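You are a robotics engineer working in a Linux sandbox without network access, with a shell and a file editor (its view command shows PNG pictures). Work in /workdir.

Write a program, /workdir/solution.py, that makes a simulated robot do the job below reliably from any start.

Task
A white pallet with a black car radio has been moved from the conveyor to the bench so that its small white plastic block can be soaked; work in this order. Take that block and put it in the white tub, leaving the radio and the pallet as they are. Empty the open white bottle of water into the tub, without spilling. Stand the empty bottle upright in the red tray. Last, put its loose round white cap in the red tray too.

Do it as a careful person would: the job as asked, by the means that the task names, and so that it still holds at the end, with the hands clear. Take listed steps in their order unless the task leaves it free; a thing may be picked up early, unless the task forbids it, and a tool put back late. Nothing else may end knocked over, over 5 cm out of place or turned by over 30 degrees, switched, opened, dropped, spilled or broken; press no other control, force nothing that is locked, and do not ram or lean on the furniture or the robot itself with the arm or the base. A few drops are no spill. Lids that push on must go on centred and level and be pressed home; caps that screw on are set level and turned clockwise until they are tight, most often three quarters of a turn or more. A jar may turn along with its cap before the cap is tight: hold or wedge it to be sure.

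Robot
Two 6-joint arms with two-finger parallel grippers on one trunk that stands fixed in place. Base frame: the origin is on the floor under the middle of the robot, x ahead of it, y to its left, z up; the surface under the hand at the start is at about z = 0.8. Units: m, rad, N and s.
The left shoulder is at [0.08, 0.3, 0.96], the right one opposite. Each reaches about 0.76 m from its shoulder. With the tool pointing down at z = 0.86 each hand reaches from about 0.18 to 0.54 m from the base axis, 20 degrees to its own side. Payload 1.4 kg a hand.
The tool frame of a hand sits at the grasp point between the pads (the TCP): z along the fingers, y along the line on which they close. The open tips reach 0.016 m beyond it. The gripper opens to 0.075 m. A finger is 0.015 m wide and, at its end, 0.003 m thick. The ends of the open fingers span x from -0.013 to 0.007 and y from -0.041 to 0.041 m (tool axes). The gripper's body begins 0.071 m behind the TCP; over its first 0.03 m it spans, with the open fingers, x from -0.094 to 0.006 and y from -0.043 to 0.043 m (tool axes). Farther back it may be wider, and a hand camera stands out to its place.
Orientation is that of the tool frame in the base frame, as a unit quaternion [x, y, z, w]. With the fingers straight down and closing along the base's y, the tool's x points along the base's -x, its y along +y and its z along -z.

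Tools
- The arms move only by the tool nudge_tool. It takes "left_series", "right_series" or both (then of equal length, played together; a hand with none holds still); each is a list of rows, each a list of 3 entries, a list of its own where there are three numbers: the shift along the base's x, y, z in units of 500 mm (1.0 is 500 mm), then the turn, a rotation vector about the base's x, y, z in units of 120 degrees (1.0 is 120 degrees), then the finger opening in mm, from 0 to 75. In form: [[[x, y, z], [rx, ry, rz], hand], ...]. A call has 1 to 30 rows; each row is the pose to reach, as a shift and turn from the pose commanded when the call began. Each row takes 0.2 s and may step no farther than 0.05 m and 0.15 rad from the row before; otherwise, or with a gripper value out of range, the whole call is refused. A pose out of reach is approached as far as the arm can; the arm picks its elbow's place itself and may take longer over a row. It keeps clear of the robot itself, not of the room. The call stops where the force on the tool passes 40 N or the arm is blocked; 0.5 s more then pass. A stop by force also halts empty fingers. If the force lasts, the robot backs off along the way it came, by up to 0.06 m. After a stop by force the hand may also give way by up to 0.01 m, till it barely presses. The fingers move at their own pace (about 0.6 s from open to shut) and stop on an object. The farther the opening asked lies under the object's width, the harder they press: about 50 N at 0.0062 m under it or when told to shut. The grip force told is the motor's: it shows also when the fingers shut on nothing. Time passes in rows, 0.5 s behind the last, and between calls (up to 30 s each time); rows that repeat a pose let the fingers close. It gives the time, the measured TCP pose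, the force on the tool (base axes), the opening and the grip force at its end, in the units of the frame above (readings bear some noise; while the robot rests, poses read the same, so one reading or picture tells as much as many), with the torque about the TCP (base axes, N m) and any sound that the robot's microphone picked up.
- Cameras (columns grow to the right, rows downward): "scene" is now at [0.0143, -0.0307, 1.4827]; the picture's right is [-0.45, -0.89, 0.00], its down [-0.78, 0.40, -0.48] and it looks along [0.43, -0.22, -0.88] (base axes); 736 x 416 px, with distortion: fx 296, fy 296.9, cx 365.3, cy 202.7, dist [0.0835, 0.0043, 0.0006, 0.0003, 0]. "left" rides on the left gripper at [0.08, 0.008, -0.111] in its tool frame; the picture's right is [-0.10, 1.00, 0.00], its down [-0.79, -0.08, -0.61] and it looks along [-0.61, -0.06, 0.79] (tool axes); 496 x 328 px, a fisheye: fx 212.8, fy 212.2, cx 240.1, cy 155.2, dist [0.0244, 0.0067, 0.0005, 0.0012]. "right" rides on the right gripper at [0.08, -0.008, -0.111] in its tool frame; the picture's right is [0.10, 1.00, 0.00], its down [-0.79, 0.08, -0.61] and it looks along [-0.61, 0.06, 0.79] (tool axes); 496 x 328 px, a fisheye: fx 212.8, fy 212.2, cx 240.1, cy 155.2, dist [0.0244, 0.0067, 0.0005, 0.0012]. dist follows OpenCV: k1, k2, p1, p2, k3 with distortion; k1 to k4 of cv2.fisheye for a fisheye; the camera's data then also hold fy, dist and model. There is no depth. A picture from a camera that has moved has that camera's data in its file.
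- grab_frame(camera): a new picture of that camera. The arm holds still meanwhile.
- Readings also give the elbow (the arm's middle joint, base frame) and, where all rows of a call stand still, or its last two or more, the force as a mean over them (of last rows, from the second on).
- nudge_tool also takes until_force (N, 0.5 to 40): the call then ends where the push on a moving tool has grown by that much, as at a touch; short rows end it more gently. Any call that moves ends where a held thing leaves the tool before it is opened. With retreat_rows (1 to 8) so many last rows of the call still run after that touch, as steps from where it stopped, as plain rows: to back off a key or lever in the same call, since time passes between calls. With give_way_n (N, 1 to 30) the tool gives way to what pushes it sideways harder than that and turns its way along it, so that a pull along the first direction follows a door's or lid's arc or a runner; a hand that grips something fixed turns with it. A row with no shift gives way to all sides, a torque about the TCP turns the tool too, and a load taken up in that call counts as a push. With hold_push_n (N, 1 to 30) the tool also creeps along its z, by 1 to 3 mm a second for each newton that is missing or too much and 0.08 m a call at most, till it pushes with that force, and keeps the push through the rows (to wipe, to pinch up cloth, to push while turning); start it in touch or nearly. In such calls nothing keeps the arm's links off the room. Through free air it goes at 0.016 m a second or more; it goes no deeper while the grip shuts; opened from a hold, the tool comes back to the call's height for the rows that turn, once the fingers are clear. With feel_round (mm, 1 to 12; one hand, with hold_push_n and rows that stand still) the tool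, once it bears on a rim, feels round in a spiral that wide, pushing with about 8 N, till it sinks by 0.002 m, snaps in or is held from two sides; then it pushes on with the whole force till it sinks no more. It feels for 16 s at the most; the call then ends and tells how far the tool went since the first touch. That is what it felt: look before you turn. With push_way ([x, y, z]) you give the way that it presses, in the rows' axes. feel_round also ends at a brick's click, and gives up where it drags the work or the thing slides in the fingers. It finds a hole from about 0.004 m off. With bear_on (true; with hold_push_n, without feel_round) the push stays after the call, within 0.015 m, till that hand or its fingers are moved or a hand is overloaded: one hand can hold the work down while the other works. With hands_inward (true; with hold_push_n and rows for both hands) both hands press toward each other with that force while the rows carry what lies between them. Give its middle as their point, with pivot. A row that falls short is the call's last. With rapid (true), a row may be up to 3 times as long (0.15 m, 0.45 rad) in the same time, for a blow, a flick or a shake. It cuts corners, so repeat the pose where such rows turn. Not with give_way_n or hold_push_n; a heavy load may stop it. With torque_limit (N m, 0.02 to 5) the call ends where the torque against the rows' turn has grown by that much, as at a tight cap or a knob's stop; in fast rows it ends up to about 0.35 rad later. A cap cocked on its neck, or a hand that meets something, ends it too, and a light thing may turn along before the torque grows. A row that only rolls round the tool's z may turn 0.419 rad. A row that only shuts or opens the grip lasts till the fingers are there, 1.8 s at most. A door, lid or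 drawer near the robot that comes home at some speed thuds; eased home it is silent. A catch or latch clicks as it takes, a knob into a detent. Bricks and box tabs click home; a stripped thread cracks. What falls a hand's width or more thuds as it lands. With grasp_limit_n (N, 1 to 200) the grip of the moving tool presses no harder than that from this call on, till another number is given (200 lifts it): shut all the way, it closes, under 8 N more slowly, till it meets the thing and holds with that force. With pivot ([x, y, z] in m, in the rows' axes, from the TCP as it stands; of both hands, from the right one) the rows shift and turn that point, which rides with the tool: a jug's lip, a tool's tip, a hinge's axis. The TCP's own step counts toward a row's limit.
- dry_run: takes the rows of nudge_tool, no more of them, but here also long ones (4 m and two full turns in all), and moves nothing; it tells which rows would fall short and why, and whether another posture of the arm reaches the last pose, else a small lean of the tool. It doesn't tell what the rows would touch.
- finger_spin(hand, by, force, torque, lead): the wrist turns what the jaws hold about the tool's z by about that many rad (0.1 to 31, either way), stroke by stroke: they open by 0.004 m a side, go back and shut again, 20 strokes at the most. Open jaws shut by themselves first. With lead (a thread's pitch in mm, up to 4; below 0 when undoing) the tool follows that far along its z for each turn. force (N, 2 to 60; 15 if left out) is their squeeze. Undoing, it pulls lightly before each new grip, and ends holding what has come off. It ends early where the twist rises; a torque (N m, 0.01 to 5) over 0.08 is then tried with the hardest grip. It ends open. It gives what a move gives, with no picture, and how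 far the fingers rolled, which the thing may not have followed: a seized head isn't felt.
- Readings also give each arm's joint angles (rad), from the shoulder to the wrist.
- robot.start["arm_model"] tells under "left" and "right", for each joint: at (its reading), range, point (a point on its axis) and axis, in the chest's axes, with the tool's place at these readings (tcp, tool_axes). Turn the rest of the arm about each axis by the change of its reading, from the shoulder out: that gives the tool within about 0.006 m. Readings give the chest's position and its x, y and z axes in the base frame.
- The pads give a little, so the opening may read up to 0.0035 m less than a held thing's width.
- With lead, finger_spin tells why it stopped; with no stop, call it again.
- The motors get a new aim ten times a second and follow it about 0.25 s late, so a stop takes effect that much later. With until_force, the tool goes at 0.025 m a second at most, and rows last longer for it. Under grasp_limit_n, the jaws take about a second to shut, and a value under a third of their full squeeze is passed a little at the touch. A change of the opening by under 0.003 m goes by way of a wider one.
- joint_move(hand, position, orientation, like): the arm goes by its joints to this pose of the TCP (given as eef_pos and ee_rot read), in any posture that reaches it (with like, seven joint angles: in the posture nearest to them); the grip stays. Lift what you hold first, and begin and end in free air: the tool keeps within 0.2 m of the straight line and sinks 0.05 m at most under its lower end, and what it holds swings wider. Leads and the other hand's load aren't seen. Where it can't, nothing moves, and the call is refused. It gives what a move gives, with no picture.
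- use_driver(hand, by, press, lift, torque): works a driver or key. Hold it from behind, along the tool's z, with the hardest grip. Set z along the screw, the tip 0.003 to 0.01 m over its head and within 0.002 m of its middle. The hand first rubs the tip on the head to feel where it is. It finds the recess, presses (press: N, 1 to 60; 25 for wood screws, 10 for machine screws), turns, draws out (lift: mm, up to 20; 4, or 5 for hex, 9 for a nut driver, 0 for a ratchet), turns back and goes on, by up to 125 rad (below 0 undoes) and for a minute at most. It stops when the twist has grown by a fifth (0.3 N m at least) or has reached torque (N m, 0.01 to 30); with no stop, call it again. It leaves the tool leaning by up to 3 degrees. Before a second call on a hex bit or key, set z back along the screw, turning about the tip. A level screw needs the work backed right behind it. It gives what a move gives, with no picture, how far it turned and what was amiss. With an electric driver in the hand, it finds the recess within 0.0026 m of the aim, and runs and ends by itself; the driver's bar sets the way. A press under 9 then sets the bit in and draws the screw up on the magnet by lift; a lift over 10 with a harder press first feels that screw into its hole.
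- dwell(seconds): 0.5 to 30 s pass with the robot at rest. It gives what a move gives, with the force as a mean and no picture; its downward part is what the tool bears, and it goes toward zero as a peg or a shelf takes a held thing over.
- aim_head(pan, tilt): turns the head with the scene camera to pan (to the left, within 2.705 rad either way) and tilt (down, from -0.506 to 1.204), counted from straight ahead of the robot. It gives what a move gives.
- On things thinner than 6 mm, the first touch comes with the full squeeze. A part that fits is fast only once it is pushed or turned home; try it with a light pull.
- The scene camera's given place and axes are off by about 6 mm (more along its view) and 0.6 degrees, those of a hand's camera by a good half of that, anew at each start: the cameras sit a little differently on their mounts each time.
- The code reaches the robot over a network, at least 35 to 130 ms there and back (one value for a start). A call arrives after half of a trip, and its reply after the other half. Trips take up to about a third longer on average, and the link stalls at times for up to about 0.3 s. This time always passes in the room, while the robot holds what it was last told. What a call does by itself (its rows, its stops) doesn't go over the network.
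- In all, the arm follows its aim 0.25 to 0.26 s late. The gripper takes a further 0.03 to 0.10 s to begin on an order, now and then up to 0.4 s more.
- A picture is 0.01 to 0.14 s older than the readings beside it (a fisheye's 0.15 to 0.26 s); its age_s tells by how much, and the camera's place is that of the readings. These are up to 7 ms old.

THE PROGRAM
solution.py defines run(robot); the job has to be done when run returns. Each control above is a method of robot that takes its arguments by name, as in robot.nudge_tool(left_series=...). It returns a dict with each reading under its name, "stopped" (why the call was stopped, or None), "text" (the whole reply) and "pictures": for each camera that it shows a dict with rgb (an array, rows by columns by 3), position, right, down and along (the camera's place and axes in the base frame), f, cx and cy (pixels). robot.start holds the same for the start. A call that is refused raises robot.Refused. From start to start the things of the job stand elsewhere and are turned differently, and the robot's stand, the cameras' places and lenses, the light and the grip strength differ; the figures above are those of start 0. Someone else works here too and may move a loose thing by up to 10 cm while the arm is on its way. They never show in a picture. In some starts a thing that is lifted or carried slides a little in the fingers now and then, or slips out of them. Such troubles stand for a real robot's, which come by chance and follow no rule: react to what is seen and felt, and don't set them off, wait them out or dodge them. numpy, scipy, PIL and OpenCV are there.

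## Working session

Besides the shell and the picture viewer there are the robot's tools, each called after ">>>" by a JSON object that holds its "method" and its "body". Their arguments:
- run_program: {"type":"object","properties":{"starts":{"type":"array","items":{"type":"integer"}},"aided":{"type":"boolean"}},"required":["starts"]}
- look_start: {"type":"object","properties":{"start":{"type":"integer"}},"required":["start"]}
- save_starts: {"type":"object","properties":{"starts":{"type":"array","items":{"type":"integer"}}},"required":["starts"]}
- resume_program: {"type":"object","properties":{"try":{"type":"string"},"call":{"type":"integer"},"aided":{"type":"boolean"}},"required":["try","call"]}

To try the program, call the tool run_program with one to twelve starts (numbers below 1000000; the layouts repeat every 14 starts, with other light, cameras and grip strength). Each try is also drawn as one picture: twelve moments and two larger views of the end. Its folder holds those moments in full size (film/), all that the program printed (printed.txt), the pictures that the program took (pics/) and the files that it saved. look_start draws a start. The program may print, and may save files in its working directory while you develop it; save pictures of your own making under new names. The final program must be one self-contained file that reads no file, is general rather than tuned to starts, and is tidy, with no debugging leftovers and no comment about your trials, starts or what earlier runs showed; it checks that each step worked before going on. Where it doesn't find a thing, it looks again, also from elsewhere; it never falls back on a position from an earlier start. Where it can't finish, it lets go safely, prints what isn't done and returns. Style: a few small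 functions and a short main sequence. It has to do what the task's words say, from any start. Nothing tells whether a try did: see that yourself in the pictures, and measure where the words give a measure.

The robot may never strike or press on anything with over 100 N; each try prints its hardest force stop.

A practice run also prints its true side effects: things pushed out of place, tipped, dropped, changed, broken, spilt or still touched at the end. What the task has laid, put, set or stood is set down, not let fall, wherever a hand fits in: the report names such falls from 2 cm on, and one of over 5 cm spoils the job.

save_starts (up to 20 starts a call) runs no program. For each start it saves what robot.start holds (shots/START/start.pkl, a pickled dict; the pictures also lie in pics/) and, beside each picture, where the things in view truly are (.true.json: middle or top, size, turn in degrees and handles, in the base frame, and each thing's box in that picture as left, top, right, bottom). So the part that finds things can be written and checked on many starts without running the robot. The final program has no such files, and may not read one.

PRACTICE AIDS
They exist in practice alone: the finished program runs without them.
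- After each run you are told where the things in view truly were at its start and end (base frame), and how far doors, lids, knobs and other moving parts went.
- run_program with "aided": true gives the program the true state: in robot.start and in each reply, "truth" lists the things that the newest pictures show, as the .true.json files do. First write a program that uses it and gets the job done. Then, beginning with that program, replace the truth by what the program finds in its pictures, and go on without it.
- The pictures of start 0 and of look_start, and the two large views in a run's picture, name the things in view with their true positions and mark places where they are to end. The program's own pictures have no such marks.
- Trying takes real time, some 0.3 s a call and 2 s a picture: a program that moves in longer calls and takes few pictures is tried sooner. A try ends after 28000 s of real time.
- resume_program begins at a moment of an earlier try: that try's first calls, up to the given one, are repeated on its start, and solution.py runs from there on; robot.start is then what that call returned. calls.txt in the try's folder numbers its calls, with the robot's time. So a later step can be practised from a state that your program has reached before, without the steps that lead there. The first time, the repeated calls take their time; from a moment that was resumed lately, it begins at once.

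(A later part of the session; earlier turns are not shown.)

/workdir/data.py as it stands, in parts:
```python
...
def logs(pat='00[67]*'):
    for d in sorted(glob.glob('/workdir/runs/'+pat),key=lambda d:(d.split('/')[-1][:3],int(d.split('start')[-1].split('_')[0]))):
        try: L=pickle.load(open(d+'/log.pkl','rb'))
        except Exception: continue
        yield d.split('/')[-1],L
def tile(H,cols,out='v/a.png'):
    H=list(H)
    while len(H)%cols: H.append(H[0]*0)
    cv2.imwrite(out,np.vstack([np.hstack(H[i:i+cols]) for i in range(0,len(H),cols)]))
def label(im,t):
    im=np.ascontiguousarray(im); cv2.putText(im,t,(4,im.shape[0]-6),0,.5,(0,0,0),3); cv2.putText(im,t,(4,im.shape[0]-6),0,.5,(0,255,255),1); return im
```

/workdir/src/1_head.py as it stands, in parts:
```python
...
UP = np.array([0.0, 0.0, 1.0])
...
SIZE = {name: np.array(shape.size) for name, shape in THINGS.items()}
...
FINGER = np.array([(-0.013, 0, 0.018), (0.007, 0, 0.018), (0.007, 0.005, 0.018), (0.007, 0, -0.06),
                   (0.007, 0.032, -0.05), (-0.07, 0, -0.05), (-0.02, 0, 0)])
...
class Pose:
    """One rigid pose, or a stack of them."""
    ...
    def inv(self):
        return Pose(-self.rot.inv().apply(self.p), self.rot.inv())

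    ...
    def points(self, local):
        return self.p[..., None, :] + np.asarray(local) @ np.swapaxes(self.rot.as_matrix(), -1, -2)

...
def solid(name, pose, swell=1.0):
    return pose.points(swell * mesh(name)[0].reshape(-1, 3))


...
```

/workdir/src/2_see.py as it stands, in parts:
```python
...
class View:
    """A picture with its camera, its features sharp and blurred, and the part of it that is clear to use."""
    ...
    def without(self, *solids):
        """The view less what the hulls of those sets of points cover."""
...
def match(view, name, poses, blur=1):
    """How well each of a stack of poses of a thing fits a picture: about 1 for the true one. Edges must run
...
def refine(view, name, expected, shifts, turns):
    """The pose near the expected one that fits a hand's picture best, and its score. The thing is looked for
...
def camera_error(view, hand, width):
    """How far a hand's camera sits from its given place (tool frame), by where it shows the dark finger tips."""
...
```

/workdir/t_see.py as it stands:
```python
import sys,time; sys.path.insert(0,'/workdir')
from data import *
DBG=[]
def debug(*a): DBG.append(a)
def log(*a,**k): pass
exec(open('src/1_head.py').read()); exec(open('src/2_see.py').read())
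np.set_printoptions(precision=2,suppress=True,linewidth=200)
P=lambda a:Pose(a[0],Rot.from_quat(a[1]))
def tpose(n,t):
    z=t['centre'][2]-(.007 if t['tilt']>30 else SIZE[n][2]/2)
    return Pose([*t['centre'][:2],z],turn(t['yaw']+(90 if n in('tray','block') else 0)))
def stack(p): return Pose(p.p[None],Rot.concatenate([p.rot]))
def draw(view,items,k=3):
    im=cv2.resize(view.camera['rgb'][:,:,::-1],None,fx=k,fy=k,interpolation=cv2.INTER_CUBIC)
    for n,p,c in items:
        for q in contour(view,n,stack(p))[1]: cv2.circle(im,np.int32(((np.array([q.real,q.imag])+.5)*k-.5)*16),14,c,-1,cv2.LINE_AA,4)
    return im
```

```bash
cd /workdir && cat src/4_skills.py src/9_debug.py build.py
```

```text
# ---------------------------------------------------------------- looking

def bench_views(robot, arms):
    """Pictures of the whole bench: from the head turned three ways, then from each empty hand."""
    for pan, tilt in ((0.0, 0.95), (0.35, 1.1), (-0.35, 0.8)):
        robot.aim_head(pan=pan, tilt=tilt)
        yield View(robot.grab_frame(camera="scene")["pictures"]["scene"])
    for arm in arms:
        if not arm.held:
            arm.move(Pose([0.36, 0.27 * arm.sign, 1.04], tool(-30.0 * arm.sign, 15.0)), rest=2)
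            view = arm.view()
            arm.move(arm.parking)
            yield view


def survey(robot, scene, arms, wanted):
    """Map the bench anew, looking from elsewhere for as long as a thing that is needed is missing."""
    names = [name for name in THINGS if all(arm.held != name for arm in arms)]
    needed = {name for name in names if name not in FLAT or (name == wanted and name not in scene.set_down)}
    things, first = {}, None
    scene.things = things
    for view in bench_views(robot, arms):
        log('survey', view.camera)
        first = first or view
        for name in [name for name in names if name not in things]:
            if name in FLAT:
                scene.clutter = map_clutter(first.without(*(solid(other, things[other]) for other in things)))
            pose = search(view.without(*(solid(other, things[other]) for other in ROUND if other in things)), name, scene)
            if pose:
                things[name] = pose
                scene.shade = tub_shade(view, pose) if name == "tub" else scene.shade
        debug('survey', {n: (p.p[:2], round(p.yaw())) for n, p in things.items()}, 'shade', scene.shade)
        if needed <= things.keys():
            return
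    raise Trouble("not to be seen: " + ", ".join(needed - things.keys()))


def locate(scene, arm, name, shifts, turns):
    """Fit a thing to a new picture from the hand. Gives the score, and the hand's pose on the map by that fit.
    The same picture tells whether a held bottle has slid."""
    view, hand, thing = arm.view(), arm.pose(), scene.things[name]
    if arm.held == "bottle":
        score, seen = refine(view, "bottle", hand * arm.grip, [0.012, 0.003, 0.02], [2, 10, 1])
        debug('held', round(score, 2), ((hand * arm.grip).inv() * seen).p * 1000, ((hand * arm.grip).inv() * seen).rot.as_rotvec(degrees=True))
        arm.grip = hand.inv() * seen if score > THINGS["bottle"].near_match else arm.grip
    if arm.held:
        view = view.without(solid(arm.held, hand * arm.grip, 1.15))
    if "bottle" not in (name, arm.held):
        view = view.without(solid("bottle", scene.things["bottle"], 1.15))
    score, seen = refine(view, name, thing, shifts, turns)
    log('sight', view, arm, name, thing, seen, score)
    return score, thing * seen.inv() * hand


def sight(scene, arm, name, again=False):
    """Put the hand's place on the map right by a look at a thing; gives how far that moved it."""
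    shifts, turns = ([0.015, 0.015, 0.012], [3, 3, 3]) if again else ([0.04, 0.04, 0.02], [6, 6, 7])
    score, hand = locate(scene, arm, name, shifts, turns)
    change, reading = np.linalg.norm(hand.p - arm.pose().p), arm.reading()
    debug('sight', name, round(score, 2), 'change', (hand.p - arm.pose().p) * 1000, 'offset', (hand.p - reading.p) * 1000, 'twist', (reading.rot.inv() * hand.rot).as_rotvec(degrees=True))
    if score < THINGS[name].near_match or change > 1.25 * shifts[0]:
        raise Trouble(f"the {name} is not where it was")
    scene.offset, arm.twist = hand.p - reading.p, reading.rot.inv() * hand.rot
    return change


def close_in(scene, arm, name, stations):
    """Go through the stations, looking at a thing from each until the hand is where it should be."""
    travel(scene, arm, stations[0])
    for number, station in enumerate(stations):
        for look in range(3):
            arm.move(station, step=0.02, rest=1)
            if sight(scene, arm, name, again=number + look > 0) < 0.008:
                break
        else:
            raise Trouble(f"the {name} does not stay in one place")


# ---------------------------------------------------------------- handling

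def take(scene, arm, name):
    merit, goal, grip = plan_grasp(scene, arm, name)
    debug('take', name, arm.side, 'merit', round(merit, 3), 'heading', round((goal * grip).yaw()), 'lean', round(goal.lean()))
    if merit < -0.025:
        raise Trouble(f"there is no room to take the {name}")
    back = -goal.axis(2)
    if name == "bottle":
        nod = Pose(np.zeros(3), turn(0.0, goal.lean() - 45))
        stations = [goal.shifted(0.11 * back + 0.02 * UP) * nod, goal.shifted(0.065 * back), goal.shifted(0.03 * back)]
    else:
        stations = [goal.shifted(by * (back + UP)) for by in (0.042, 0.016)]
    arm.opening = OPENING[name]
    close_in(scene, arm, name, stations)
    arm.move(goal, step=0.01)
    arm.settle(goal, at_most=0.012)
    log('final', arm.view(), arm, name, scene.things[name])
    arm.set_opening(0, grasp_limit_n=40)
    debug('closed', (arm.pose().p - goal.p) * 1000, arm.width())
    arm.held, arm.grip, arm.taken_at = name, arm.pose().inv() * goal * grip, goal
    arm.grip.p[1] = 0.0
    scene.set_down.discard(name)
    arm.check_hold()
    arm.move(arm.pose().shifted((0.1 if name == "bottle" else 0.05) * UP), step=0.015)


def let_go(arm, name):
    """Open just enough and draw back: level from the bottle, straight up from a flat thing."""
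    arm.held = None
    arm.set_opening(75 if name == "bottle" else min(round(1000 * arm.width()) + 10, 75))
    log('released', arm.view(), arm)
    away = 0.03 * UP - 0.07 * arm.pose().axis(2) if name == "bottle" else 0.08 * UP
    arm.move(arm.pose().shifted(away), step=0.015)


def set_down(arm, goal):
    arm.move(goal, step=0.012)
    arm.settle(goal)
    debug('foot', (arm.pose() * arm.grip).p)
    let_go(arm, arm.held)


def transfer(scene, arms, name, box):
    """Set a flat thing down in a box, with the hand that has most room for it."""
    def room(arm):
        merit, _, grip = plan_grasp(scene, arm, name)
        return min(merit, plan_release(scene, arm, name, grip, box)[0] + 0.01)

    arm = next((arm for arm in arms if arm.held), None) or max(arms, key=room)
    if not arm.held:
        take(scene, arm, name)
    merit, goal = plan_release(scene, arm, name, arm.grip, box)
    debug('release merit', round(merit, 3), 'heading', round((goal * arm.grip).yaw()), 'lean', round(goal.lean()))
    close_in(scene, arm, box, [goal.shifted(0.075 * UP)])
    set_down(arm, goal)
    scene.set_down.add(name)


def bring_bottle(scene, arms, box):
    """Get the bottle into the hand on the tray's side, and that hand's place right by a look at a box."""
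    arm = next((arm for arm in arms if arm.held), arms[int(scene.things["tray"].p[1] < 0)])
    if not arm.held:
        take(scene, arm, "bottle")
    close_in(scene, arm, box, [plan_look(scene, arm, box)])
    return arm


def pour(scene, arms):
    scene.dry_shade = scene.dry_shade or scene.shade
    arm = bring_bottle(scene, arms, "tub")
    poses = plan_pour(scene, arm)
    travel(scene, arm, poses[0])
    arm.settle(poses[0], at_most=0.02)
    score, hand = locate(scene, arm, "tub", [0.1, 0.1, 0.01], [3, 3, 15])
    debug('entry', round(score, 2), (hand.p - arm.pose().p) * 1000)
    log('pourscene', arm.robot.grab_frame(camera="scene")["pictures"]["scene"], arm)
    if score > 0.8 and np.linalg.norm(hand.p - arm.pose().p) > 0.03:
        raise Trouble("the tub is not where it was")
    way_back = [poses[0]]
    try:
        for pose in poses[1:]:
            arm.move(pose, step=0.01, angle=0.025)
            way_back.insert(0, pose)
            log('pouring', arm.robot.grab_frame(camera="scene")["pictures"]["scene"] if len(way_back) in (5, 10) else None, arm)
        arm.robot.dwell(seconds=3)
        scene.pours += 1
    finally:
        arm.move(*way_back, angle=0.08)


def stand(scene, arms):
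    arm = bring_bottle(scene, arms, "tray")
    goal = plan_stand(scene, arm)
    travel(scene, arm, goal.shifted(0.08 * UP))
    arm.settle(goal.shifted(0.08 * UP))
    arm.move(goal.shifted(0.04 * UP), step=0.012)
    set_down(arm, goal.shifted(-0.005 * UP))


def park(scene, arm, name, troubled):
    """Take a hand out of the head's view; after trouble an empty one first frees itself from the thing."""
    if np.linalg.norm(arm.pose().p - arm.parking.p) > 0.07:
        if troubled and not arm.held:
            let_go(arm, name)
        travel(scene, arm, arm.parking)


def put_back(scene, arm):
    if arm.held:
        name = arm.held
        travel(scene, arm, arm.taken_at.shifted(0.08 * UP))
        set_down(arm, arm.taken_at)
        park(scene, arm, name, False)


# ---------------------------------------------------------------- the job

def succeeds(robot, action, *arguments):
    try:
        action(*arguments)
        return True
    except (Trouble, robot.Refused) as trouble:
        print(trouble)
        debug('TROUBLE', trouble)
        return False


def achieve(robot, scene, arms, name, done, action):
    """Look, and work on a thing, until a look shows that the step is done."""
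    for tries_left in range(6, -1, -1):
        if not succeeds(robot, survey, robot, scene, arms, name):
            continue
        if done() or not tries_left:
            return done()
        troubled = not succeeds(robot, action)
        for arm in arms:
            succeeds(robot, park, scene, arm, name, troubled) or succeeds(robot, park, scene, arm, name, True)
    return False


def run(robot):
    scene = Scene()
    arms = [Arm(robot, scene, side) for side in ("left", "right")]
    for arm in arms:
        succeeds(robot, arm.move, Pose(arm.pose().p + 0.1 * UP, tool(0.0, 15.0)), arm.parking)
    steps = {
        "put the block in the tub":
            ("block", lambda: scene.inside("block", "tub"), lambda: transfer(scene, arms, "block", "tub")),
        "empty the bottle into the tub":
            ("bottle", lambda: scene.watered() or scene.pours == 2, lambda: pour(scene, arms)),
        "stand the bottle in the tray":
            ("bottle", lambda: scene.inside("bottle", "tray"), lambda: stand(scene, arms)),
        "put the cap in the tray":
            ("cap", lambda: scene.inside("cap", "tray"), lambda: transfer(scene, arms, "cap", "tray")),
    }
    for number, step in enumerate(steps.values()):
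        if not achieve(robot, scene, arms, *step):
            for arm in arms:
                succeeds(robot, put_back, scene, arm)
            print("Not done:", "; ".join(list(steps)[number:]))
            return
    print("Done." if scene.watered() else "Done, but the tub does not look wet.")


import pickle
np.set_printoptions(precision=3,suppress=True,linewidth=200)
LOG=[]; RAW={}; CLOCK=[0]
NAMES={'small white edge block':'block','sponge tub':'tub','rinse water bottle':'bottle','lid':'cap','reject tray':'tray'}
DBG=open('debug.txt','w')
def debug(*a): print('  [%.1f]'%CLOCK[0],*[x.round(1) if isinstance(x,np.ndarray) and abs(x).max()>1.5 else x for x in a],file=DBG,flush=True)
def pk(p): return None if p is None else (p.p,p.rot.as_quat())
def log(tag,pic,arm=None,name=None,expected=None,seen=None,score=None):
    if pic is None: return
    clear=None
    if isinstance(pic,View): clear=pic.clear>0; pic={**pic.camera,'position':pic.position,'right':pic.axes[:,0],'down':pic.axes[:,1],'along':pic.axes[:,2]}
    LOG.append(dict(tag=tag,pic=pic,clear=clear,score=score,name=name,clock=CLOCK[0],expected=pk(expected),seen=pk(seen),truth=dict(RAW),side=arm and arm.side,hand=arm and pk(arm.pose()),reading=arm and pk(arm.reading()),width=arm and arm.width(),held=arm and arm.held,grip=arm and pk(arm.grip)))
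class Spy:
    def __init__(s,robot): s.robot=robot; s.start=robot.start; s.Refused=robot.Refused; s.note(robot.start)
    def note(s,r):
        CLOCK[0]=r.get('clock',CLOCK[0])
        for t in r.get('truth',[]):
            if t['name'] in NAMES and 'centre' in t:
                n=NAMES[t['name']]; old=RAW.get(n); RAW[n]=t
                if old and np.linalg.norm(np.subtract(old['centre'],t['centre']))>.004 and t['foot_top_z'][0]<.81 and old['foot_top_z'][0]<.81: debug('TRUTH',n,old['centre'],'->',t['centre'],t['tilt'])
    def __getattr__(s,k):
        def call(**kw):
            r=getattr(s.robot,k)(**kw); s.note(r)
            extra=[l for l in r['text'].split('\n') if not l.startswith(('clock','left_','right_','chest','head','taken','left joints','right joints'))]
            if extra and k!='dry_run': debug(k,extra)
            return r
        return call
_run=run
def run(robot):
    try: _run(Spy(robot))
    finally: pickle.dump(LOG,open('log.pkl','wb'))
import sys,re
parts=[open(f'/workdir/src/{n}.py').read().strip('\n') for n in ('1_head','2_see','3_arm','4_skills')]
text='\n\n\n'.join(parts)+'\n'
if sys.argv[1]=='dev': text+=open('/workdir/src/9_debug.py').read()
else: text=''.join(l for l in text.splitlines(True) if not re.match(r'\s*(debug|log)\(',l))
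if len(sys.argv)>2: text+=open(sys.argv[2]).read()
open('/workdir/solution.py','w').write(text); compile(text,'solution.py','exec'); print(len(text.splitlines()),'lines')
```

```bash
cd /workdir && cat t_slide.py data.py util.py t_bel.py && ls runs && cat runs/008_start11/debug.txt | head -120
```

```text
exec(open('t_see.py').read())
np.set_printoptions(precision=1,suppress=True)
H=[]
for n,L in logs('00[67]*'):
    line=n; k=0; ims=[]
    for i,l in enumerate(L):
        if (l['tag']=='final' and l['name']=='block') or l['held']=='block':
            h=P(l['hand']); T=l['truth']['block']; line+=f" | {l['tag'][:3]} {h.rot.inv().apply(np.array(T['centre'])-h.p)*1000} t{T['tilt']}"
            ims.append(label(cv2.resize(l['pic']['rgb'][70:170,170:320,::-1],None,fx=2.5,fy=2.5,interpolation=cv2.INTER_CUBIC),n[4:]+' '+l['tag']))
    print(line,'lean %.0f'%P([l for l in L if l['tag']=='final'][0]['hand']).lean() if ims else '')
    if n[9:] in('3','4','6','7'): H+=ims[-4:]
tile(H,4)
import pickle,glob,numpy as np,cv2
def logs(pat='00[67]*'):
    for d in sorted(glob.glob('/workdir/runs/'+pat),key=lambda d:(d.split('/')[-1][:3],int(d.split('start')[-1].split('_')[0]))):
        try: L=pickle.load(open(d+'/log.pkl','rb'))
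        except Exception: continue
        yield d.split('/')[-1],L
def tile(H,cols,out='v/a.png'):
    H=list(H)
    while len(H)%cols: H.append(H[0]*0)
    cv2.imwrite(out,np.vstack([np.hstack(H[i:i+cols]) for i in range(0,len(H),cols)]))
def label(im,t):
    im=np.ascontiguousarray(im); cv2.putText(im,t,(4,im.shape[0]-6),0,.5,(0,0,0),3); cv2.putText(im,t,(4,im.shape[0]-6),0,.5,(0,255,255),1); return im
import pickle,json,cv2,numpy as np
def start(s): return pickle.load(open(f'/workdir/shots/{s}/start.pkl','rb'))
def truth(s):
    seen={}
    for c in ['scene','left','right']:
        for t in json.load(open(f'/workdir/shots/{s}/pics/000_{c}.true.json'))['things']:
            if 'centre' in t: seen.setdefault(t['name'],t)
    return seen
def loadpic(path):
    c=json.load(open(path.replace('.png','.json')))
    c={k:(np.array(v) if isinstance(v,list) else v) for k,v in c.items()}
    c['rgb']=cv2.imread(path)[:,:,::-1].copy()
    return c
def project(cam,P):
    P=np.asarray(P,float); d=P-cam['position']
    x,y,z=d@cam['right'],d@cam['down'],d@cam['along']
    k=cam['dist']
    if cam['model']=='fisheye':
        r=np.hypot(x,y)+1e-12; t=np.arctan2(r,z)
        td=t*(1+k[0]*t**2+k[1]*t**4+k[2]*t**6+k[3]*t**8)
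        u,v=x/r*td,y/r*td
    else:
        a,b=x/z,y/z; r2=a*a+b*b; g=1+k[0]*r2+k[1]*r2**2+k[4]*r2**3
        u=a*g+2*k[2]*a*b+k[3]*(r2+2*a*a); v=b*g+k[2]*(r2+2*b*b)+2*k[3]*a*b
    return np.stack([cam['f']*u+cam['cx'],cam['fy']*v+cam['cy']],-1)
def ortho(cam,z=0.8,x=(0.25,0.85),y=(-0.5,0.45),res=0.001):
    X,Y=np.meshgrid(np.arange(x[1],x[0],-res),np.arange(y[1],y[0],-res),indexing='ij')
    uv=project(cam,np.stack([X,Y,np.full_like(X,z)],-1)).astype(np.float32)
    return cv2.remap(cam['rgb'],uv[...,0],uv[...,1],cv2.INTER_CUBIC)
def wire(t):
    c=np.array(t['centre']); s=np.array(t['size']); a=np.radians(t['yaw'])
    R=np.array([[np.cos(a),-np.sin(a),0],[np.sin(a),np.cos(a),0],[0,0,1]])
    if t['name'] in('lid','rinse water bottle'):
        u=np.linspace(0,2*np.pi,40)
        ring=lambda r,z:np.c_[r*np.cos(u),r*np.sin(u),0*u+z]+c
        if t['name']=='lid': return [ring(s[0]/2,-s[2]/2),ring(s[0]/2,s[2]/2)]
        return [ring(s[0]/2,-s[2]/2),ring(s[0]/2,-s[2]/2+.11),ring(.013,s[2]/2)]
    q=np.array([[1,1],[1,-1],[-1,-1],[-1,1],[1,1]])*s[:2]/2
    q=np.vstack([np.linspace(q[i],q[i+1],8) for i in range(4)])
    return [np.c_[q,np.full(len(q),z)]@R.T+c for z in(-s[2]/2,s[2]/2)]
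def overlay(cam,things,k=2):
    im=cv2.resize(cam['rgb'][:,:,::-1],None,fx=k,fy=k,interpolation=cv2.INTER_CUBIC)
    for t in things:
        if 'size' not in t or 'centre' not in t: continue
        for w in wire(t):
            cv2.polylines(im,[np.int32(((project(cam,w)+.5)*k-.5)*16)],False,(0,255,255),1,cv2.LINE_AA,4)
    return im
def sheet(run,idx=None,cols=3,k=1.0,out='v/a.png'):
    L=pickle.load(open(f'/workdir/runs/{run}/log.pkl','rb'))
    if idx is None:
        print([(i,l['tag'],l['name'],round(l['clock'])) for i,l in enumerate(L)]); return L
    H=[]
    for i in idx:
        l=L[i]; im=l['pic']['rgb'][:,:,::-1]
        if im.shape[1]>500: im=cv2.resize(im[110:274,244:492],(496,328),interpolation=cv2.INTER_CUBIC)
        im=cv2.resize(im,None,fx=k,fy=k,interpolation=cv2.INTER_CUBIC).copy()
        cv2.putText(im,f"{i} {l['tag']} {l['name']} {l['clock']:.0f}",(5,im.shape[0]-8),0,.55,(0,255,255),2); H.append(im)
    while len(H)%cols: H.append(H[0]*0)
    cv2.imwrite(out,np.vstack([np.hstack(H[i:i+cols]) for i in range(0,len(H),cols)]))
exec(open('t_see.py').read())
np.set_printoptions(precision=1,suppress=True)
for n,L in logs(sys.argv[1]):
    print(n)
    for i,l in enumerate(L):
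        if l['tag']=='sight' and l['held']:
            e=P(l['expected']); fix=e*P(l['seen']).inv()*P(l['hand']); t=l['truth'][l['name']]
            err=np.r_[e.p[:2]-t['centre'][:2],0]
            c=(fix*P(l['grip'])).points([SIZE[l['held']][2]/2*UP])[0]-err; T=l['truth'][l['held']]
            print('  ',i,l['clock'],l['name'],l['held'],'score %.2f'%l['score'],'believed-true',(c-T['centre'])*1000,'tilt %.0f'%(180-(fix*P(l['grip'])).lean()),T['tilt'],'width',l['width'])
002_start0
003_start13
004_start2
005_start2
006_start0
006_start1
006_start2
007_start10
007_start11
007_start12
007_start3
007_start4
007_start5
007_start6
007_start7
007_start8
007_start9
008_start0
008_start11
  [0.0] camera 1.17 [ 5.  -2.1  1. ]
  [0.0] camera 0.65 [-0.808  0.399  1.214]
  [8.2] search tub 1.05 [ 0.558 -0.044  0.628]
  [8.2] search bottle 0.88 [ 0.683 -0.059  1.092]
  [8.2] search tray 0.98 [  0.5  -0.3 106.5]
  [8.2] search cap 1.2 [0.4 0.  5.8]
  [8.2] search block 1.02 [ 0.514  0.173 -0.264]
  [8.2] survey {'tub': (array([ 0.558, -0.044]), 1), 'bottle': (array([ 0.683, -0.059]), 1), 'tray': (array([ 0.483, -0.275]), 107), 'cap': (array([0.445, 0.045]), 6), 'block': (array([0.514, 0.173]), 0)} shade 0.025936045
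  [8.2] take block left merit 0.014 heading 0 lean 48
  [8.2] travel [0.05  0.049 0.05 ] [0.39  0.354 0.964]
  [22.9] sight block 1.28 change [-11.3 -10.6 -10.9] offset [-11.3 -10.6 -10.9] twist [-0.5  3.4  3. ]
  [24.9] sight block 1.33 change [ 0.4 -3.4 -1. ] offset [-10.9 -14.  -11.9] twist [-0.5  4.   2.9]
  [27.2] sight block 1.2 change [-0.313 -0.447 -0.622] offset [-11.3 -14.5 -12.5] twist [-0.6  3.5  2.9]
  [29.6] settled [-1.4  0.1 -1.9]
  [31.6] closed [-0.6  0.3 -1.6] 0.0493
  [33.5] release merit 0.015 heading -69 lean 43
  [33.5] travel [0.02  0.018 0.018] [0.415 0.061 0.891]
  [39.3] sight tub 0.97 change [ 0.1 10.6 -0.8] offset [-11.2  -3.9 -13.3] twist [ 1.2  2.6 -1. ]
  [41.3] sight tub 0.98 change [0.1 7.2 1.3] offset [-11.1   3.3 -12. ] twist [ 1.9  3.  -0.9]
  [45.2] settled [10.  -9.2 14.9]
  [45.2] TROUBLE the left hand does not get to its place
  [45.2] travel [0.006 0.006 0.05 ] [0.314 0.256 0.967]
  [46.2] TRUTH block [0.596, -0.047, 0.817] -> [0.581, -0.037, 0.816] 22
  [49.5] TRUTH tub [0.57, -0.03, 0.82] -> [0.534, 0.015, 0.82] 0
  [53.4] search tub 0.95 [  0.5  -0.  173.4]
  [53.4] search bottle 0.92 [ 0.682 -0.059  0.75 ]
  [53.4] search tray 0.97 [  0.5  -0.3 106.6]
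  [53.4] search cap 1.18 [0.4 0.  3.3]
  [53.4] survey {'tub': (array([ 0.525, -0.   ]), 173), 'bottle': (array([ 0.682, -0.059]), 1), 'tray': (array([ 0.482, -0.275]), 107), 'cap': (array([0.444, 0.044]), 3)} shade 0.05429577
  [53.4] release merit 0.016 heading -83 lean 34
  [53.4] travel [0.05  0.024 0.024] [0.359 0.263 0.991]
  [63.5] sight tub 1.13 change [ 4.7 -6.   2.6] offset [-6.4 -2.7 -9.4] twist [ 3.5  2.1 -0.2]
  [65.5] sight tub 1.04 change [ 0.172 -0.351 -1.072] offset [ -6.2  -3.  -10.4] twist [3.5 1.7 0.2]
  [69.4] settled [ 0.355  0.052 -0.094]
  [69.4] foot [ 0.531 -0.006  0.82 ]
  [70.7] TRUTH block [0.539, 0.016, 0.816] -> [0.538, 0.012, 0.811] 45
  [72.5] travel [0.025 0.025 0.05 ] [0.287 0.288 0.997]
  [80.5] search tub 0.92 [  0.5  -0.  173.5]
  [80.5] search bottle 0.91 [ 0.681 -0.059  0.738]
  [80.5] search tray 0.97 [  0.5  -0.3 106.8]
  [80.5] search cap 1.18 [0.4 0.  3.7]
  [80.5] search block 0.77 [  0.5  -0.  175.2]
  [80.5] survey {'tub': (array([ 0.525, -0.   ]), 174), 'bottle': (array([ 0.681, -0.059]), 1), 'tray': (array([ 0.483, -0.275]), 107), 'cap': (array([0.445, 0.044]), 4), 'block': (array([ 0.492, -0.011]), 175)} shade 0.18384515
  [89.5] search tub 0.91 [ 0.5  0.  -5.2]
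  [89.5] search bottle 0.93 [ 0.681 -0.059  1.05 ]
  [89.5] search tray 0.97 [  0.5  -0.3 106.8]
  [89.5] search cap 1.18 [0.4 0.  3.2]
  [89.5] search block 0.8 [  0.5  -0.  175.5]
  [89.5] survey {'tub': (array([0.525, 0.001]), -5), 'bottle': (array([ 0.681, -0.059]), 1), 'tray': (array([ 0.483, -0.275]), 107), 'cap': (array([0.444, 0.044]), 3), 'block': (array([ 0.492, -0.011]), 175)} shade 0.18395706
  [89.5] take bottle right merit 0.029 heading 20 lean 65
  [89.5] travel [0.05  0.049 0.049] [ 0.449 -0.306  0.991]
  [103.5] sight bottle 0.63 change [ -8.1 -11.1  19.4] offset [-14.3 -14.1   8.9] twist [-1.3 -1.3  1.7]
  [105.9] sight bottle 0.74 change [-1.324 -1.445  0.117] offset [-15.7 -15.6   9. ] twist [-2.  -1.5  1.3]
  [108.8] sight bottle 0.91 change [-3.7  0.5  1.9] offset [-19.4 -15.   10.9] twist [-1.6 -1.   1.9]
  [111.0] sight bottle 0.9 change [-4.4  1.1 -2.4] offset [-23.8 -13.9   8.5] twist [-1.7 -1.3  1.8]
  [113.4] settled [0.1 0.3 1.9]
  [115.2] closed [1.  0.7 1.8] 0.0588
  [117.2] look -20.0 27.29297522435897 1 0.26 0.02947896049567207
  [117.2] travel [0.041 0.037 0.049] [ 0.55  -0.096  0.97 ]
  [123.4] held 0.92 [-1.  -0.3 -1.8] [-0.  -1.8  0. ]
  [123.4] sight tub 0.97 change [6.4 6.1 0.6] offset [-17.3  -7.8   9.1] twist [-1.3 -2.1  2.1]
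  [126.5] held 0.92 [-2.2 -0.2  1.5] [-0.2  2.4  0.1]
  [126.5] sight tub 0.98 change [-1.448  0.071 -0.041] offset [-18.8  -7.7   9.1] twist [-1.2 -2.2  2.5]
  [126.5] pour -50.0 35 [0.16 0.13 0.12 0.11 0.11 0.1  0.11 0.11 0.12 0.12] 0.16043132724419312
  [126.5] travel [0.049 0.027 0.027] [ 0.476 -0.033  0.97 ]
  [134.3] settled [-0.8  0.1 -7.6]
  [134.3] held 0.64 [ 2.2 -0.1 -1. ] [-0.2 -2.6  0. ]
  [134.3] entry 1.2 [-0.7 -1.2  1.7]
  [162.0] travel [0.027 0.027 0.05 ] [ 0.391 -0.275  0.998]
  [169.6] search tub 0.93 [ 0.5  0.  -5.1]
  [169.6] search tray 0.97 [  0.5  -0.3 106.7]
  [169.6] search cap 1.19 [ 0.4  0.  -8.5]
  [169.6] search block 0.81 [  0.5  -0.  174.9]
  [169.6] survey {'tub': (array([0.53 , 0.002]), -5), 'tray': (array([ 0.483, -0.274]), 107), 'cap': (array([0.444, 0.044]), -8), 'block': (array([ 0.493, -0.012]), 175)} shade 0.35062316
  [177.5] search tub 0.93 [  0.5   0.  174.7]
  [177.5] search tray 0.98 [  0.5  -0.3 106.7]
  [177.5] search cap 1.19 [0.4 0.  4.3]
  [177.5] search block 0.77 [  0.5  -0.  175.4]
  [177.5] survey {'tub': (array([0.531, 0.002]), 175), 'tray': (array([ 0.483, -0.275]), 107), 'cap': (array([0.444, 0.045]), 4), 'block': (array([ 0.493, -0.012]), 175)} shade 0.35194167
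  [177.5] look -20.0 30.23607342775597 1 0.26 0.030211171931914818
  [177.5] travel [0.05 0.05 0.05] [ 0.357 -0.461  0.975]
  [188.5] held 0.82 [ 4.  -1.2  1.9] [-0.605 -1.145 -0.104]
  [188.5] sight tray 1.37 change [ 7.  -5.5 -3. ] offset [-11.8 -13.2   6. ] twist [-1.8 -3.2  2.9]
  [191.3] held 0.86 [ 2.   0.4 -1. ] [-0.271 -1.09   0.028]
  [191.3] sight tray 1.37 change [-0.099 -0.132 -0.365] offset [-11.9 -13.3   5.7] twist [-1.9 -3.   3.1]
  [191.3] stand [np.float64(0.009), np.float64(0.009), np.float64(0.006), np.float64(0.005)]
  [191.3] travel [0.05  0.035 0.035] [ 0.45  -0.347  1.   ]
  [201.0] settled [-0.182  0.216 -1.381]
  [204.4] settled [2.7 0.9 3. ]
  [204.4] foot [ 0.489 -0.306  0.802]
  [205.8] TRUTH bottle [0.495, -0.299, 0.879] -> [0.5, -0.301, 0.878] 0
  [207.6] TRUTH bottle [0.5, -0.301, 0.878] -> [0.492, -0.302, 0.878] 0
  [207.6] travel [0.049 0.049 0.05 ] [ 0.37  -0.457  0.996]
  [213.6] search tub 0.93 [ 0.5  0.  -5. ]
  [213.6] search bottle 0.97 [  0.5  -0.3 -12.3]
  [213.6] search tray 0.96 [  0.5  -0.3 107.1]
  [213.6] search cap 1.18 [0.4 0.  4.2]
  [213.6] search block 0.8 [  0.5  -0.  175. ]
  [213.6] survey {'tub': (array([0.53 , 0.002]), -5), 'bottle': (array([ 0.489, -0.312]), -12), 'tray': (array([ 0.483, -0.275]), 107), 'cap': (array([0.444, 0.045]), 4), 'block': (array([ 0.493, -0.011]), 175)} shade 0.35240313
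  [222.3] search tub 0.93 [ 0.5  0.  -5. ]
  [222.3] search bottle 0.96 [ 0.5 -0.3 -7.1]
  [222.3] search tray 0.96 [  0.5  -0.3 107.5]
  [222.3] search cap 1.19 [0.4 0.  5.2]
  [222.3] search block 0.78 [  0.5  -0.  175. ]
  [222.3] survey {'tub': (array([0.53 , 0.002]), -5), 'bottle': (array([ 0.489, -0.312]), -7), 'tray': (array([ 0.483, -0.275]), 107), 'cap': (array([0.444, 0.045]), 5), 'block': (array([ 0.493, -0.012]), 175)} shade 0.3498199
  [222.3] take cap right merit 0.019 heading -20 lean 36
  [222.3] travel [0.05  0.048 0.048] [ 0.362 -0.228  0.97 ]
  [236.9] sight cap 1.05 change [-0.8  3.4 -5.2] offset [-12.7  -9.9   0.4] twist [-2.7 -0.7  2.6]
  [239.1] sight cap 1.08 change [0.628 1.424 0.341] offset [-12.1  -8.5   0.8] twist [-2.7  0.1  3.4]
  [242.0] settled [-1.5 -0.5 -2.1]
  [244.2] closed [-0.5 -0.2 -2.5] 0.0286
  [245.6] release merit 0.006 heading -71 lean 46
  [245.6] travel [0.016 0.012 0.012] [ 0.454 -0.109  0.91 ]
  [251.8] sight tray 1.38 change [ 2.7  4.9 -0.2] offset [-9.4 -3.6  0.6] twist [-2.5  0.7  3.9]
  [255.2] settled [-0.123 -0.254 -0.288]
  [255.2] foot [ 0.473 -0.253  0.815]
  [258.4] TRUTH cap [0.482, -0.246, 0.812] -> [0.478, -0.248, 0.812] 0
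  [258.4] travel [0.017 0.017 0.05 ] [ 0.374 -0.415  1.028]
  [259.8] nudge_tool ['right hand out of reach, approached as far as the arm can: row 4 (row 4: joint 4 at its end (1 is at the shoulder); short by 0.01 m and 0.017 rad)']
  [264.6] search tub 0.95 [  0.5   0.  175. ]
```

```bash
cd /workdir && sed -i "s/logs('00\[67\]\*')/logs(sys.argv[1])/" t_slide.py && OMP_NUM_THREADS=1 python3 t_slide.py '007*'; OMP_NUM_THREADS=1 python3 t_slide.py '008*'; cat t_see.py | head -30
```

```text
007_start3 | fin [ 2.3  0.7 10.6] t0 | hel [ 4.6  1.7 10.4] t2 | sig [ 8.3 -2.1 10.6] t11 | hel [ 9.1 -2.  10.1] t12 lean 40
007_start4 | fin [ 2.2  1.1 12.8] t0 | hel [ 4.2  1.7 12.3] t2 | sig [ 4.4  4.5 15.2] t11 | hel [ 5.8  4.  14.1] t11 lean 40
007_start5 | fin [ 6.6  0.7 19.9] t0 | hel [ 9.3  8.4 20.5] t2 | sig [18.8  9.5  8.4] t14 | hel [18.7  8.9  9.1] t14 lean 40
007_start6 | fin [ 1.4  0.3 13.1] t0 | hel [ 3.8 -0.1 12.3] t1 | sig [ 4.7 -1.5 14.8] t13 | hel [ 5.  -2.2 15.4] t13 lean 40
007_start7 | fin [ 2.   0.2 11. ] t0 | hel [ 1.7  0.5 11.3] t2 | sig [ 3.6  1.4 13.4] t7 | hel [ 3.5  1.1 12.7] t8 lean 40
007_start8 | fin [ 2.5  0.5 12.5] t0 | hel [ 3.2  0.6 12.9] t1 | sig [7.3 0.4 9.7] t7 | hel [6.2 0.5 9.6] t7 lean 40
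007_start9 | fin [ 0.9 -0.4 12.4] t0 | hel [ 2.1 -1.1 12.1] t2 | sig [ 4.3 -1.3 13.1] t15 | hel [ 3.8 -0.1 13.6] t15 lean 35
007_start10 | fin [ 0.7  0.2 11.4] t0 | hel [ 1.1  0.6 11.6] t1 | sig [ 3.3 -1.  10.9] t19 | hel [ 4.1 -0.7 11. ] t19 lean 40
007_start11 | fin [ 4.3  0.4 18.8] t0 | hel [ 8.3  3.2 18.8] t2 | sig [19.4  3.2 16.4] t9 | hel [19.1  4.  15.6] t9 lean 39
007_start12 | fin [-0.2 -0.8 12.9] t0 | hel [ 3.4  1.2 12.5] t1 | sig [ 6.7  2.  10.1] t9 | hel [6.4 2.2 9.2] t8 lean 40
008_start0 | fin [ 3.4  6.  10.1] t0 | sig [15.8  3.9 20.5] t15 | sig [13.2  4.1 21.8] t18 | sig [13.7 -0.4 22.4] t40 lean 39
008_start11 | fin [-6.8 18.8 19. ] t0 | sig [28.5 16.8 13.6] t6 | sig [22.9 17.8 17.9] t8 | sig [19.9 12.7 17.9] t29 | sig [27.3  8.  16.1] t29 lean 48
import sys,time; sys.path.insert(0,'/workdir')
from data import *
DBG=[]
def debug(*a): DBG.append(a)
def log(*a,**k): pass
exec(open('src/1_head.py').read()); exec(open('src/2_see.py').read())
np.set_printoptions(precision=2,suppress=True,linewidth=200)
P=lambda a:Pose(a[0],Rot.from_quat(a[1]))
def tpose(n,t):
    z=t['centre'][2]-(.007 if t['tilt']>30 else SIZE[n][2]/2)
    return Pose([*t['centre'][:2],z],turn(t['yaw']+(90 if n in('tray','block') else 0)))
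def stack(p): return Pose(p.p[None],Rot.concatenate([p.rot]))
def draw(view,items,k=3):
    im=cv2.resize(view.camera['rgb'][:,:,::-1],None,fx=k,fy=k,interpolation=cv2.INTER_CUBIC)
    for n,p,c in items:
        for q in contour(view,n,stack(p))[1]: cv2.circle(im,np.int32(((np.array([q.real,q.imag])+.5)*k-.5)*16),14,c,-1,cv2.LINE_AA,4)
    return imTraceback (most recent call last):
  File "/workdir/t_slide.py", line 12, in <module>
    tile(H,4)
    ~~~~^^^^^
  File "/workdir/data.py", line 10, in tile
    cv2.imwrite(out,np.vstack([np.hstack(H[i:i+cols]) for i in range(0,len(H),cols)]))
                    ~~~~~~~~~^^^^^^^^^^^^^^^^^^^^^^^^^^^^^^^^^^^^^^^^^^^^^^^^^^^^^^^^
    return _nx.concatenate(arrs, 0, dtype=dtype, casting=casting)
           ~~~~~~~~~~~~~~~^^^^^^^^^^^^^^^^^^^^^^^^^^^^^^^^^^^^^^^
ValueError: need at least one array to concatenate
```

```bash
cd /workdir && cat > t_slide2.py <<'E'
exec(open('t_see.py').read())
H=[]
for pat in ['007_start4','007_start5','007_start11','008_start0','008_start11']:
  for n,L in logs(pat):
    f=[i for i,l in enumerate(L) if l['tag']=='final' and l['name']=='block'][-1]
    idx=[f]+[i for i,l in enumerate(L) if i>f and l['held']=='block'][:2]
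    print(n,[(i,L[i]['tag'],L[i]['side'],L[i]['width']) for i in idx])
    for i in idx:
        l=L[i]; H.append(label(cv2.resize(l['pic']['rgb'][70:170,165:315,::-1],None,fx=3,fy=3,interpolation=cv2.INTER_CUBIC),n[2:]+' '+l['tag']+' '+l['side']))
tile(H,3)
E
OMP_NUM_THREADS=1 python3 t_slide2.py
```

```text
007_start4 [(5, 'final', 'left', 0.0751), (6, 'held', 'left', 0.0496), (7, 'sight', 'left', 0.0496)]
007_start5 [(5, 'final', 'left', 0.0747), (6, 'held', 'left', 0.0493), (7, 'sight', 'left', 0.0493)]
007_start11 [(5, 'final', 'left', 0.0748), (6, 'held', 'left', 0.0493), (7, 'sight', 'left', 0.0493)]
008_start0 [(9, 'final', 'left', 0.0749), (10, 'sight', 'left', 0.0491), (12, 'sight', 'left', 0.0491)]
008_start11 [(4, 'final', 'left', 0.075), (5, 'sight', 'left', 0.0491), (6, 'sight', 'left', 0.0491)]
```

View /workdir/v/a.png

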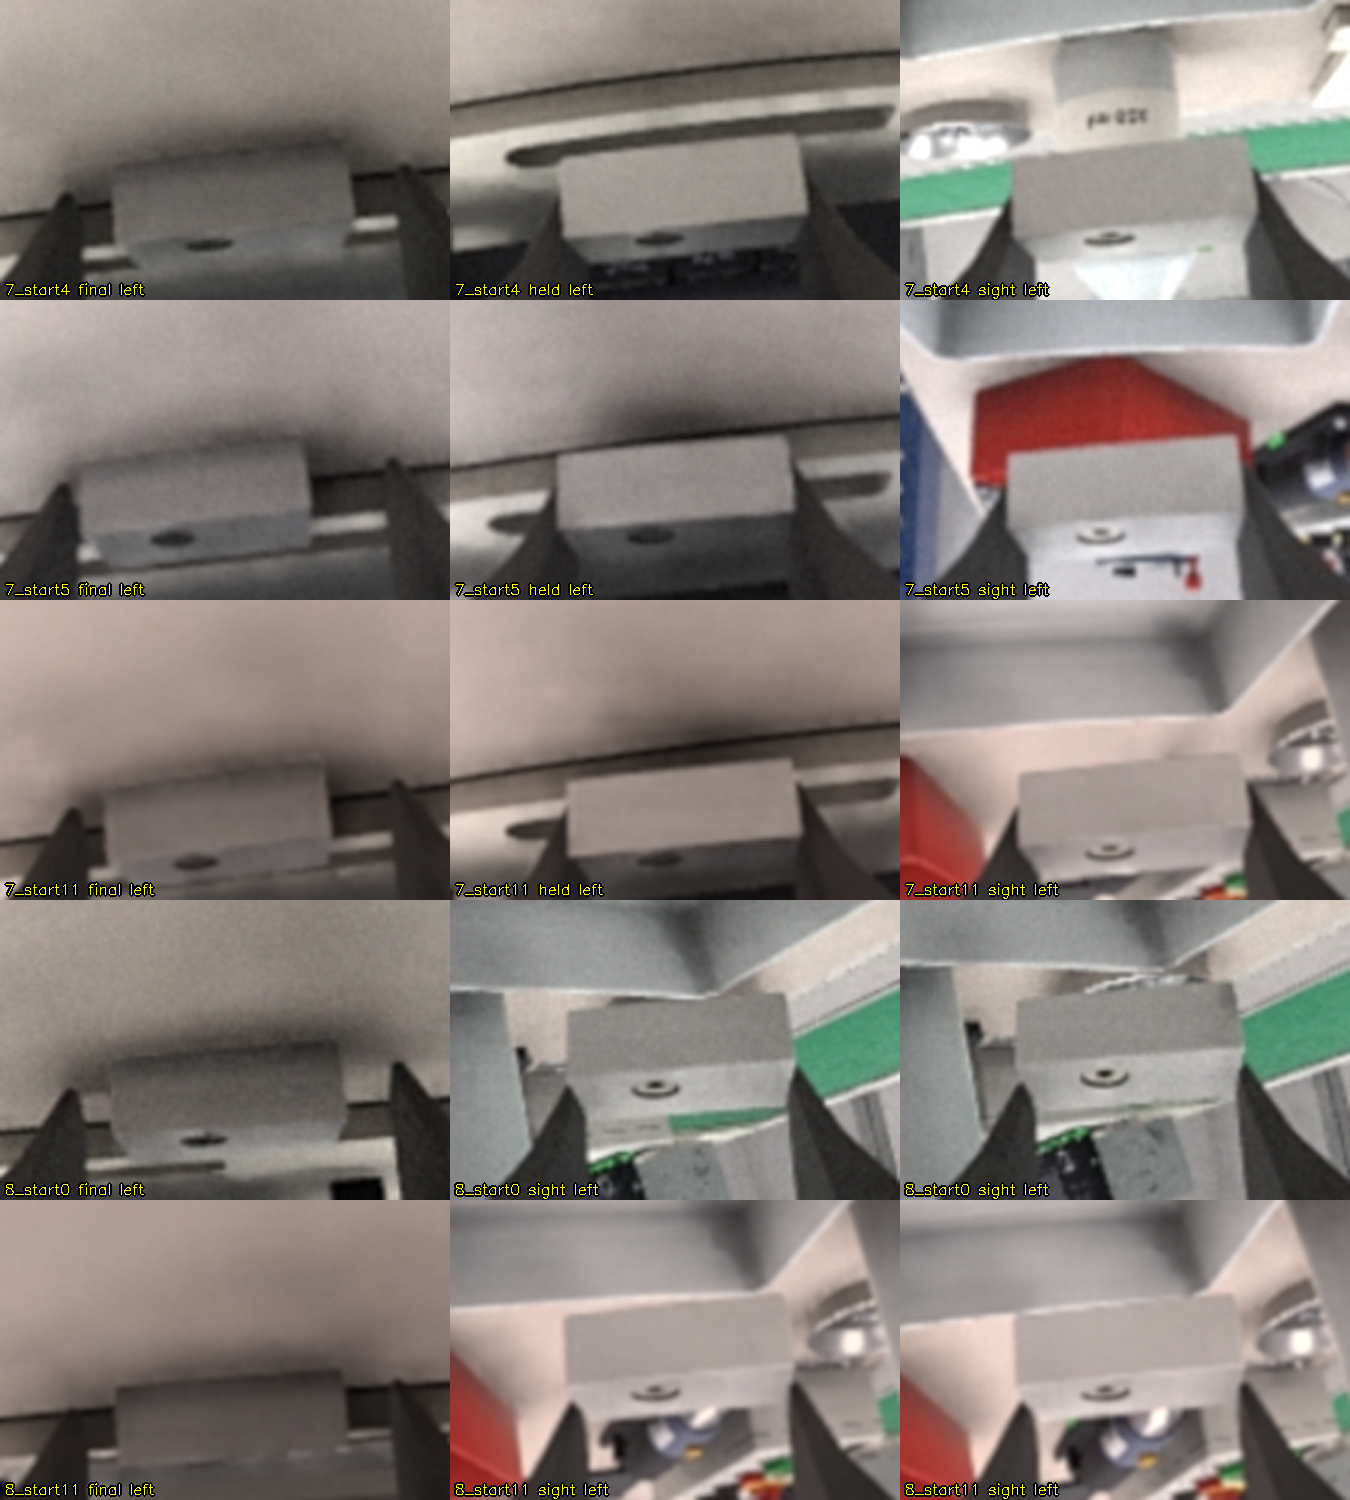

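```bash
cd /workdir && cat > t_held.py <<'E'
exec(open('t_see.py').read())
np.set_printoptions(precision=1,suppress=True)
exec(open('src/3_arm.py').read())
name=sys.argv[2]
H=[]
for n,L in logs(sys.argv[1]):
    for i,l in enumerate(L):
        if l['tag']=='sight' and l['held']==name:
            hand=P(l['hand']); v=View(l['pic'])
            if n<'008':
                v0=[k for k in L if k['side']==l['side'] and k['width']>.059][0]
                err=camera_error(View(v0['pic']),P(v0['hand']),v0['width'])
                v=View(l['pic'],hand*Pose(err,Rot.identity())*hand.inv())
            v=v.without(*(hand.points((FINGER + [0, l['width'] / 2, 0]) * [1, side, 1]) for side in (-1, 1)))
            exp=hand*P(l['grip'])
            t=time.time(); score,seen=refine(v,name,exp,[.008,.002,.014],[2,15,2]); d=exp.inv()*seen
            s0=match(v,name,stack(exp))[0]
            print(n,i,'%.2f -> %.2f'%(s0,score),d.points([SIZE[name][2]/2*UP])[0]*1000-SIZE[name][2]*500*UP,d.rot.as_rotvec(degrees=True),'low %.1f'%(1000*(solid(name,seen)[:,2].min()-solid(name,exp)[:,2].min())),'%.1fs'%(time.time()-t))
            im=draw(v,[(name,exp,(0,0,255)),(name,seen,(0,255,0))],2)[140:340,330:630]
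            H.append(label(im,f'{n[2:]} {i} {score:.2f}'))
tile(H[:25],5)
E
OMP_NUM_THREADS=1 python3 t_held.py '00[78]*' block
```

```text
007_start3 7 0.01 -> 0.48 [12.  -0.   1.4] [-0.8  1.1  0.1] low 3.6 1.1s
007_start4 7 0.13 -> 0.34 [3.4 0.1 3.9] [-0.5 -0.3  0.2] low 4.1 1.2s
007_start5 7 -0.29 -> 0.59 [ 1.9 -0.5 15. ] [-1.4 -3.   0.7] low 14.5 1.1s
007_start6 7 -0.01 -> 0.21 [ 8.2 -0.2  1.5] [-2.8  2.2 -0.7] low 0.3 1.1s
007_start7 7 -0.18 -> 0.46 [ 7.9 -0.6  3.6] [ -0.1 -13.6   0.5] low 2.6 1.1s
007_start8 7 0.08 -> 0.42 [-7.3 -0.3 -5.2] [ 0.9  0.5 -0. ] low -5.0 1.0s
007_start9 10 -0.15 -> 0.42 [-6.3 -0.9  5.6] [-0.1  0.5 -0.3] low 4.9 1.0s
007_start10 7 -0.16 -> 0.52 [ 7.  -0.5  4.2] [ 1.  -4.2  0.2] low 3.9 1.0s
007_start11 7 0.07 -> 0.51 [ 3.6 -0.4 17.2] [-0.1  1.5 -0.9] low 16.2 1.1s
007_start12 7 -0.18 -> 0.68 [-6.5 -0.6  8.8] [-0.2 -0.6  0.8] low 8.6 1.1s
008_start0 10 -0.04 -> 1.02 [ -1.8   0.  -11.4] [ 0.6 -5.4  0. ] low -12.7 1.0s
008_start0 12 -0.03 -> 0.54 [ 0.3 -1.3 13.5] [ 0.4 20.1  0.3] low 12.8 0.9s
008_start0 14 0.05 -> 0.90 [ -0.2  -0.1 -17.3] [ -0.  -14.3  -0.2] low -16.8 1.1s
008_start11 5 0.34 -> 0.85 [ -0.7   0.1 -15.2] [-0.2 -6.5  0.1] low -13.9 0.9s
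008_start11 6 0.06 -> 0.82 [ -2.2   0.1 -16.1] [ -0.4 -11.1   0.3] low -15.6 0.9s
008_start11 8 -0.35 -> 1.05 [ -5.   -0.1 -15.2] [-0.7 13.5  0.1] low -14.9 0.8s
008_start11 9 -0.45 -> 1.00 [ -4.3  -0.1 -15.6] [-0.9 13.6  0.5] low -15.5 0.8s
```

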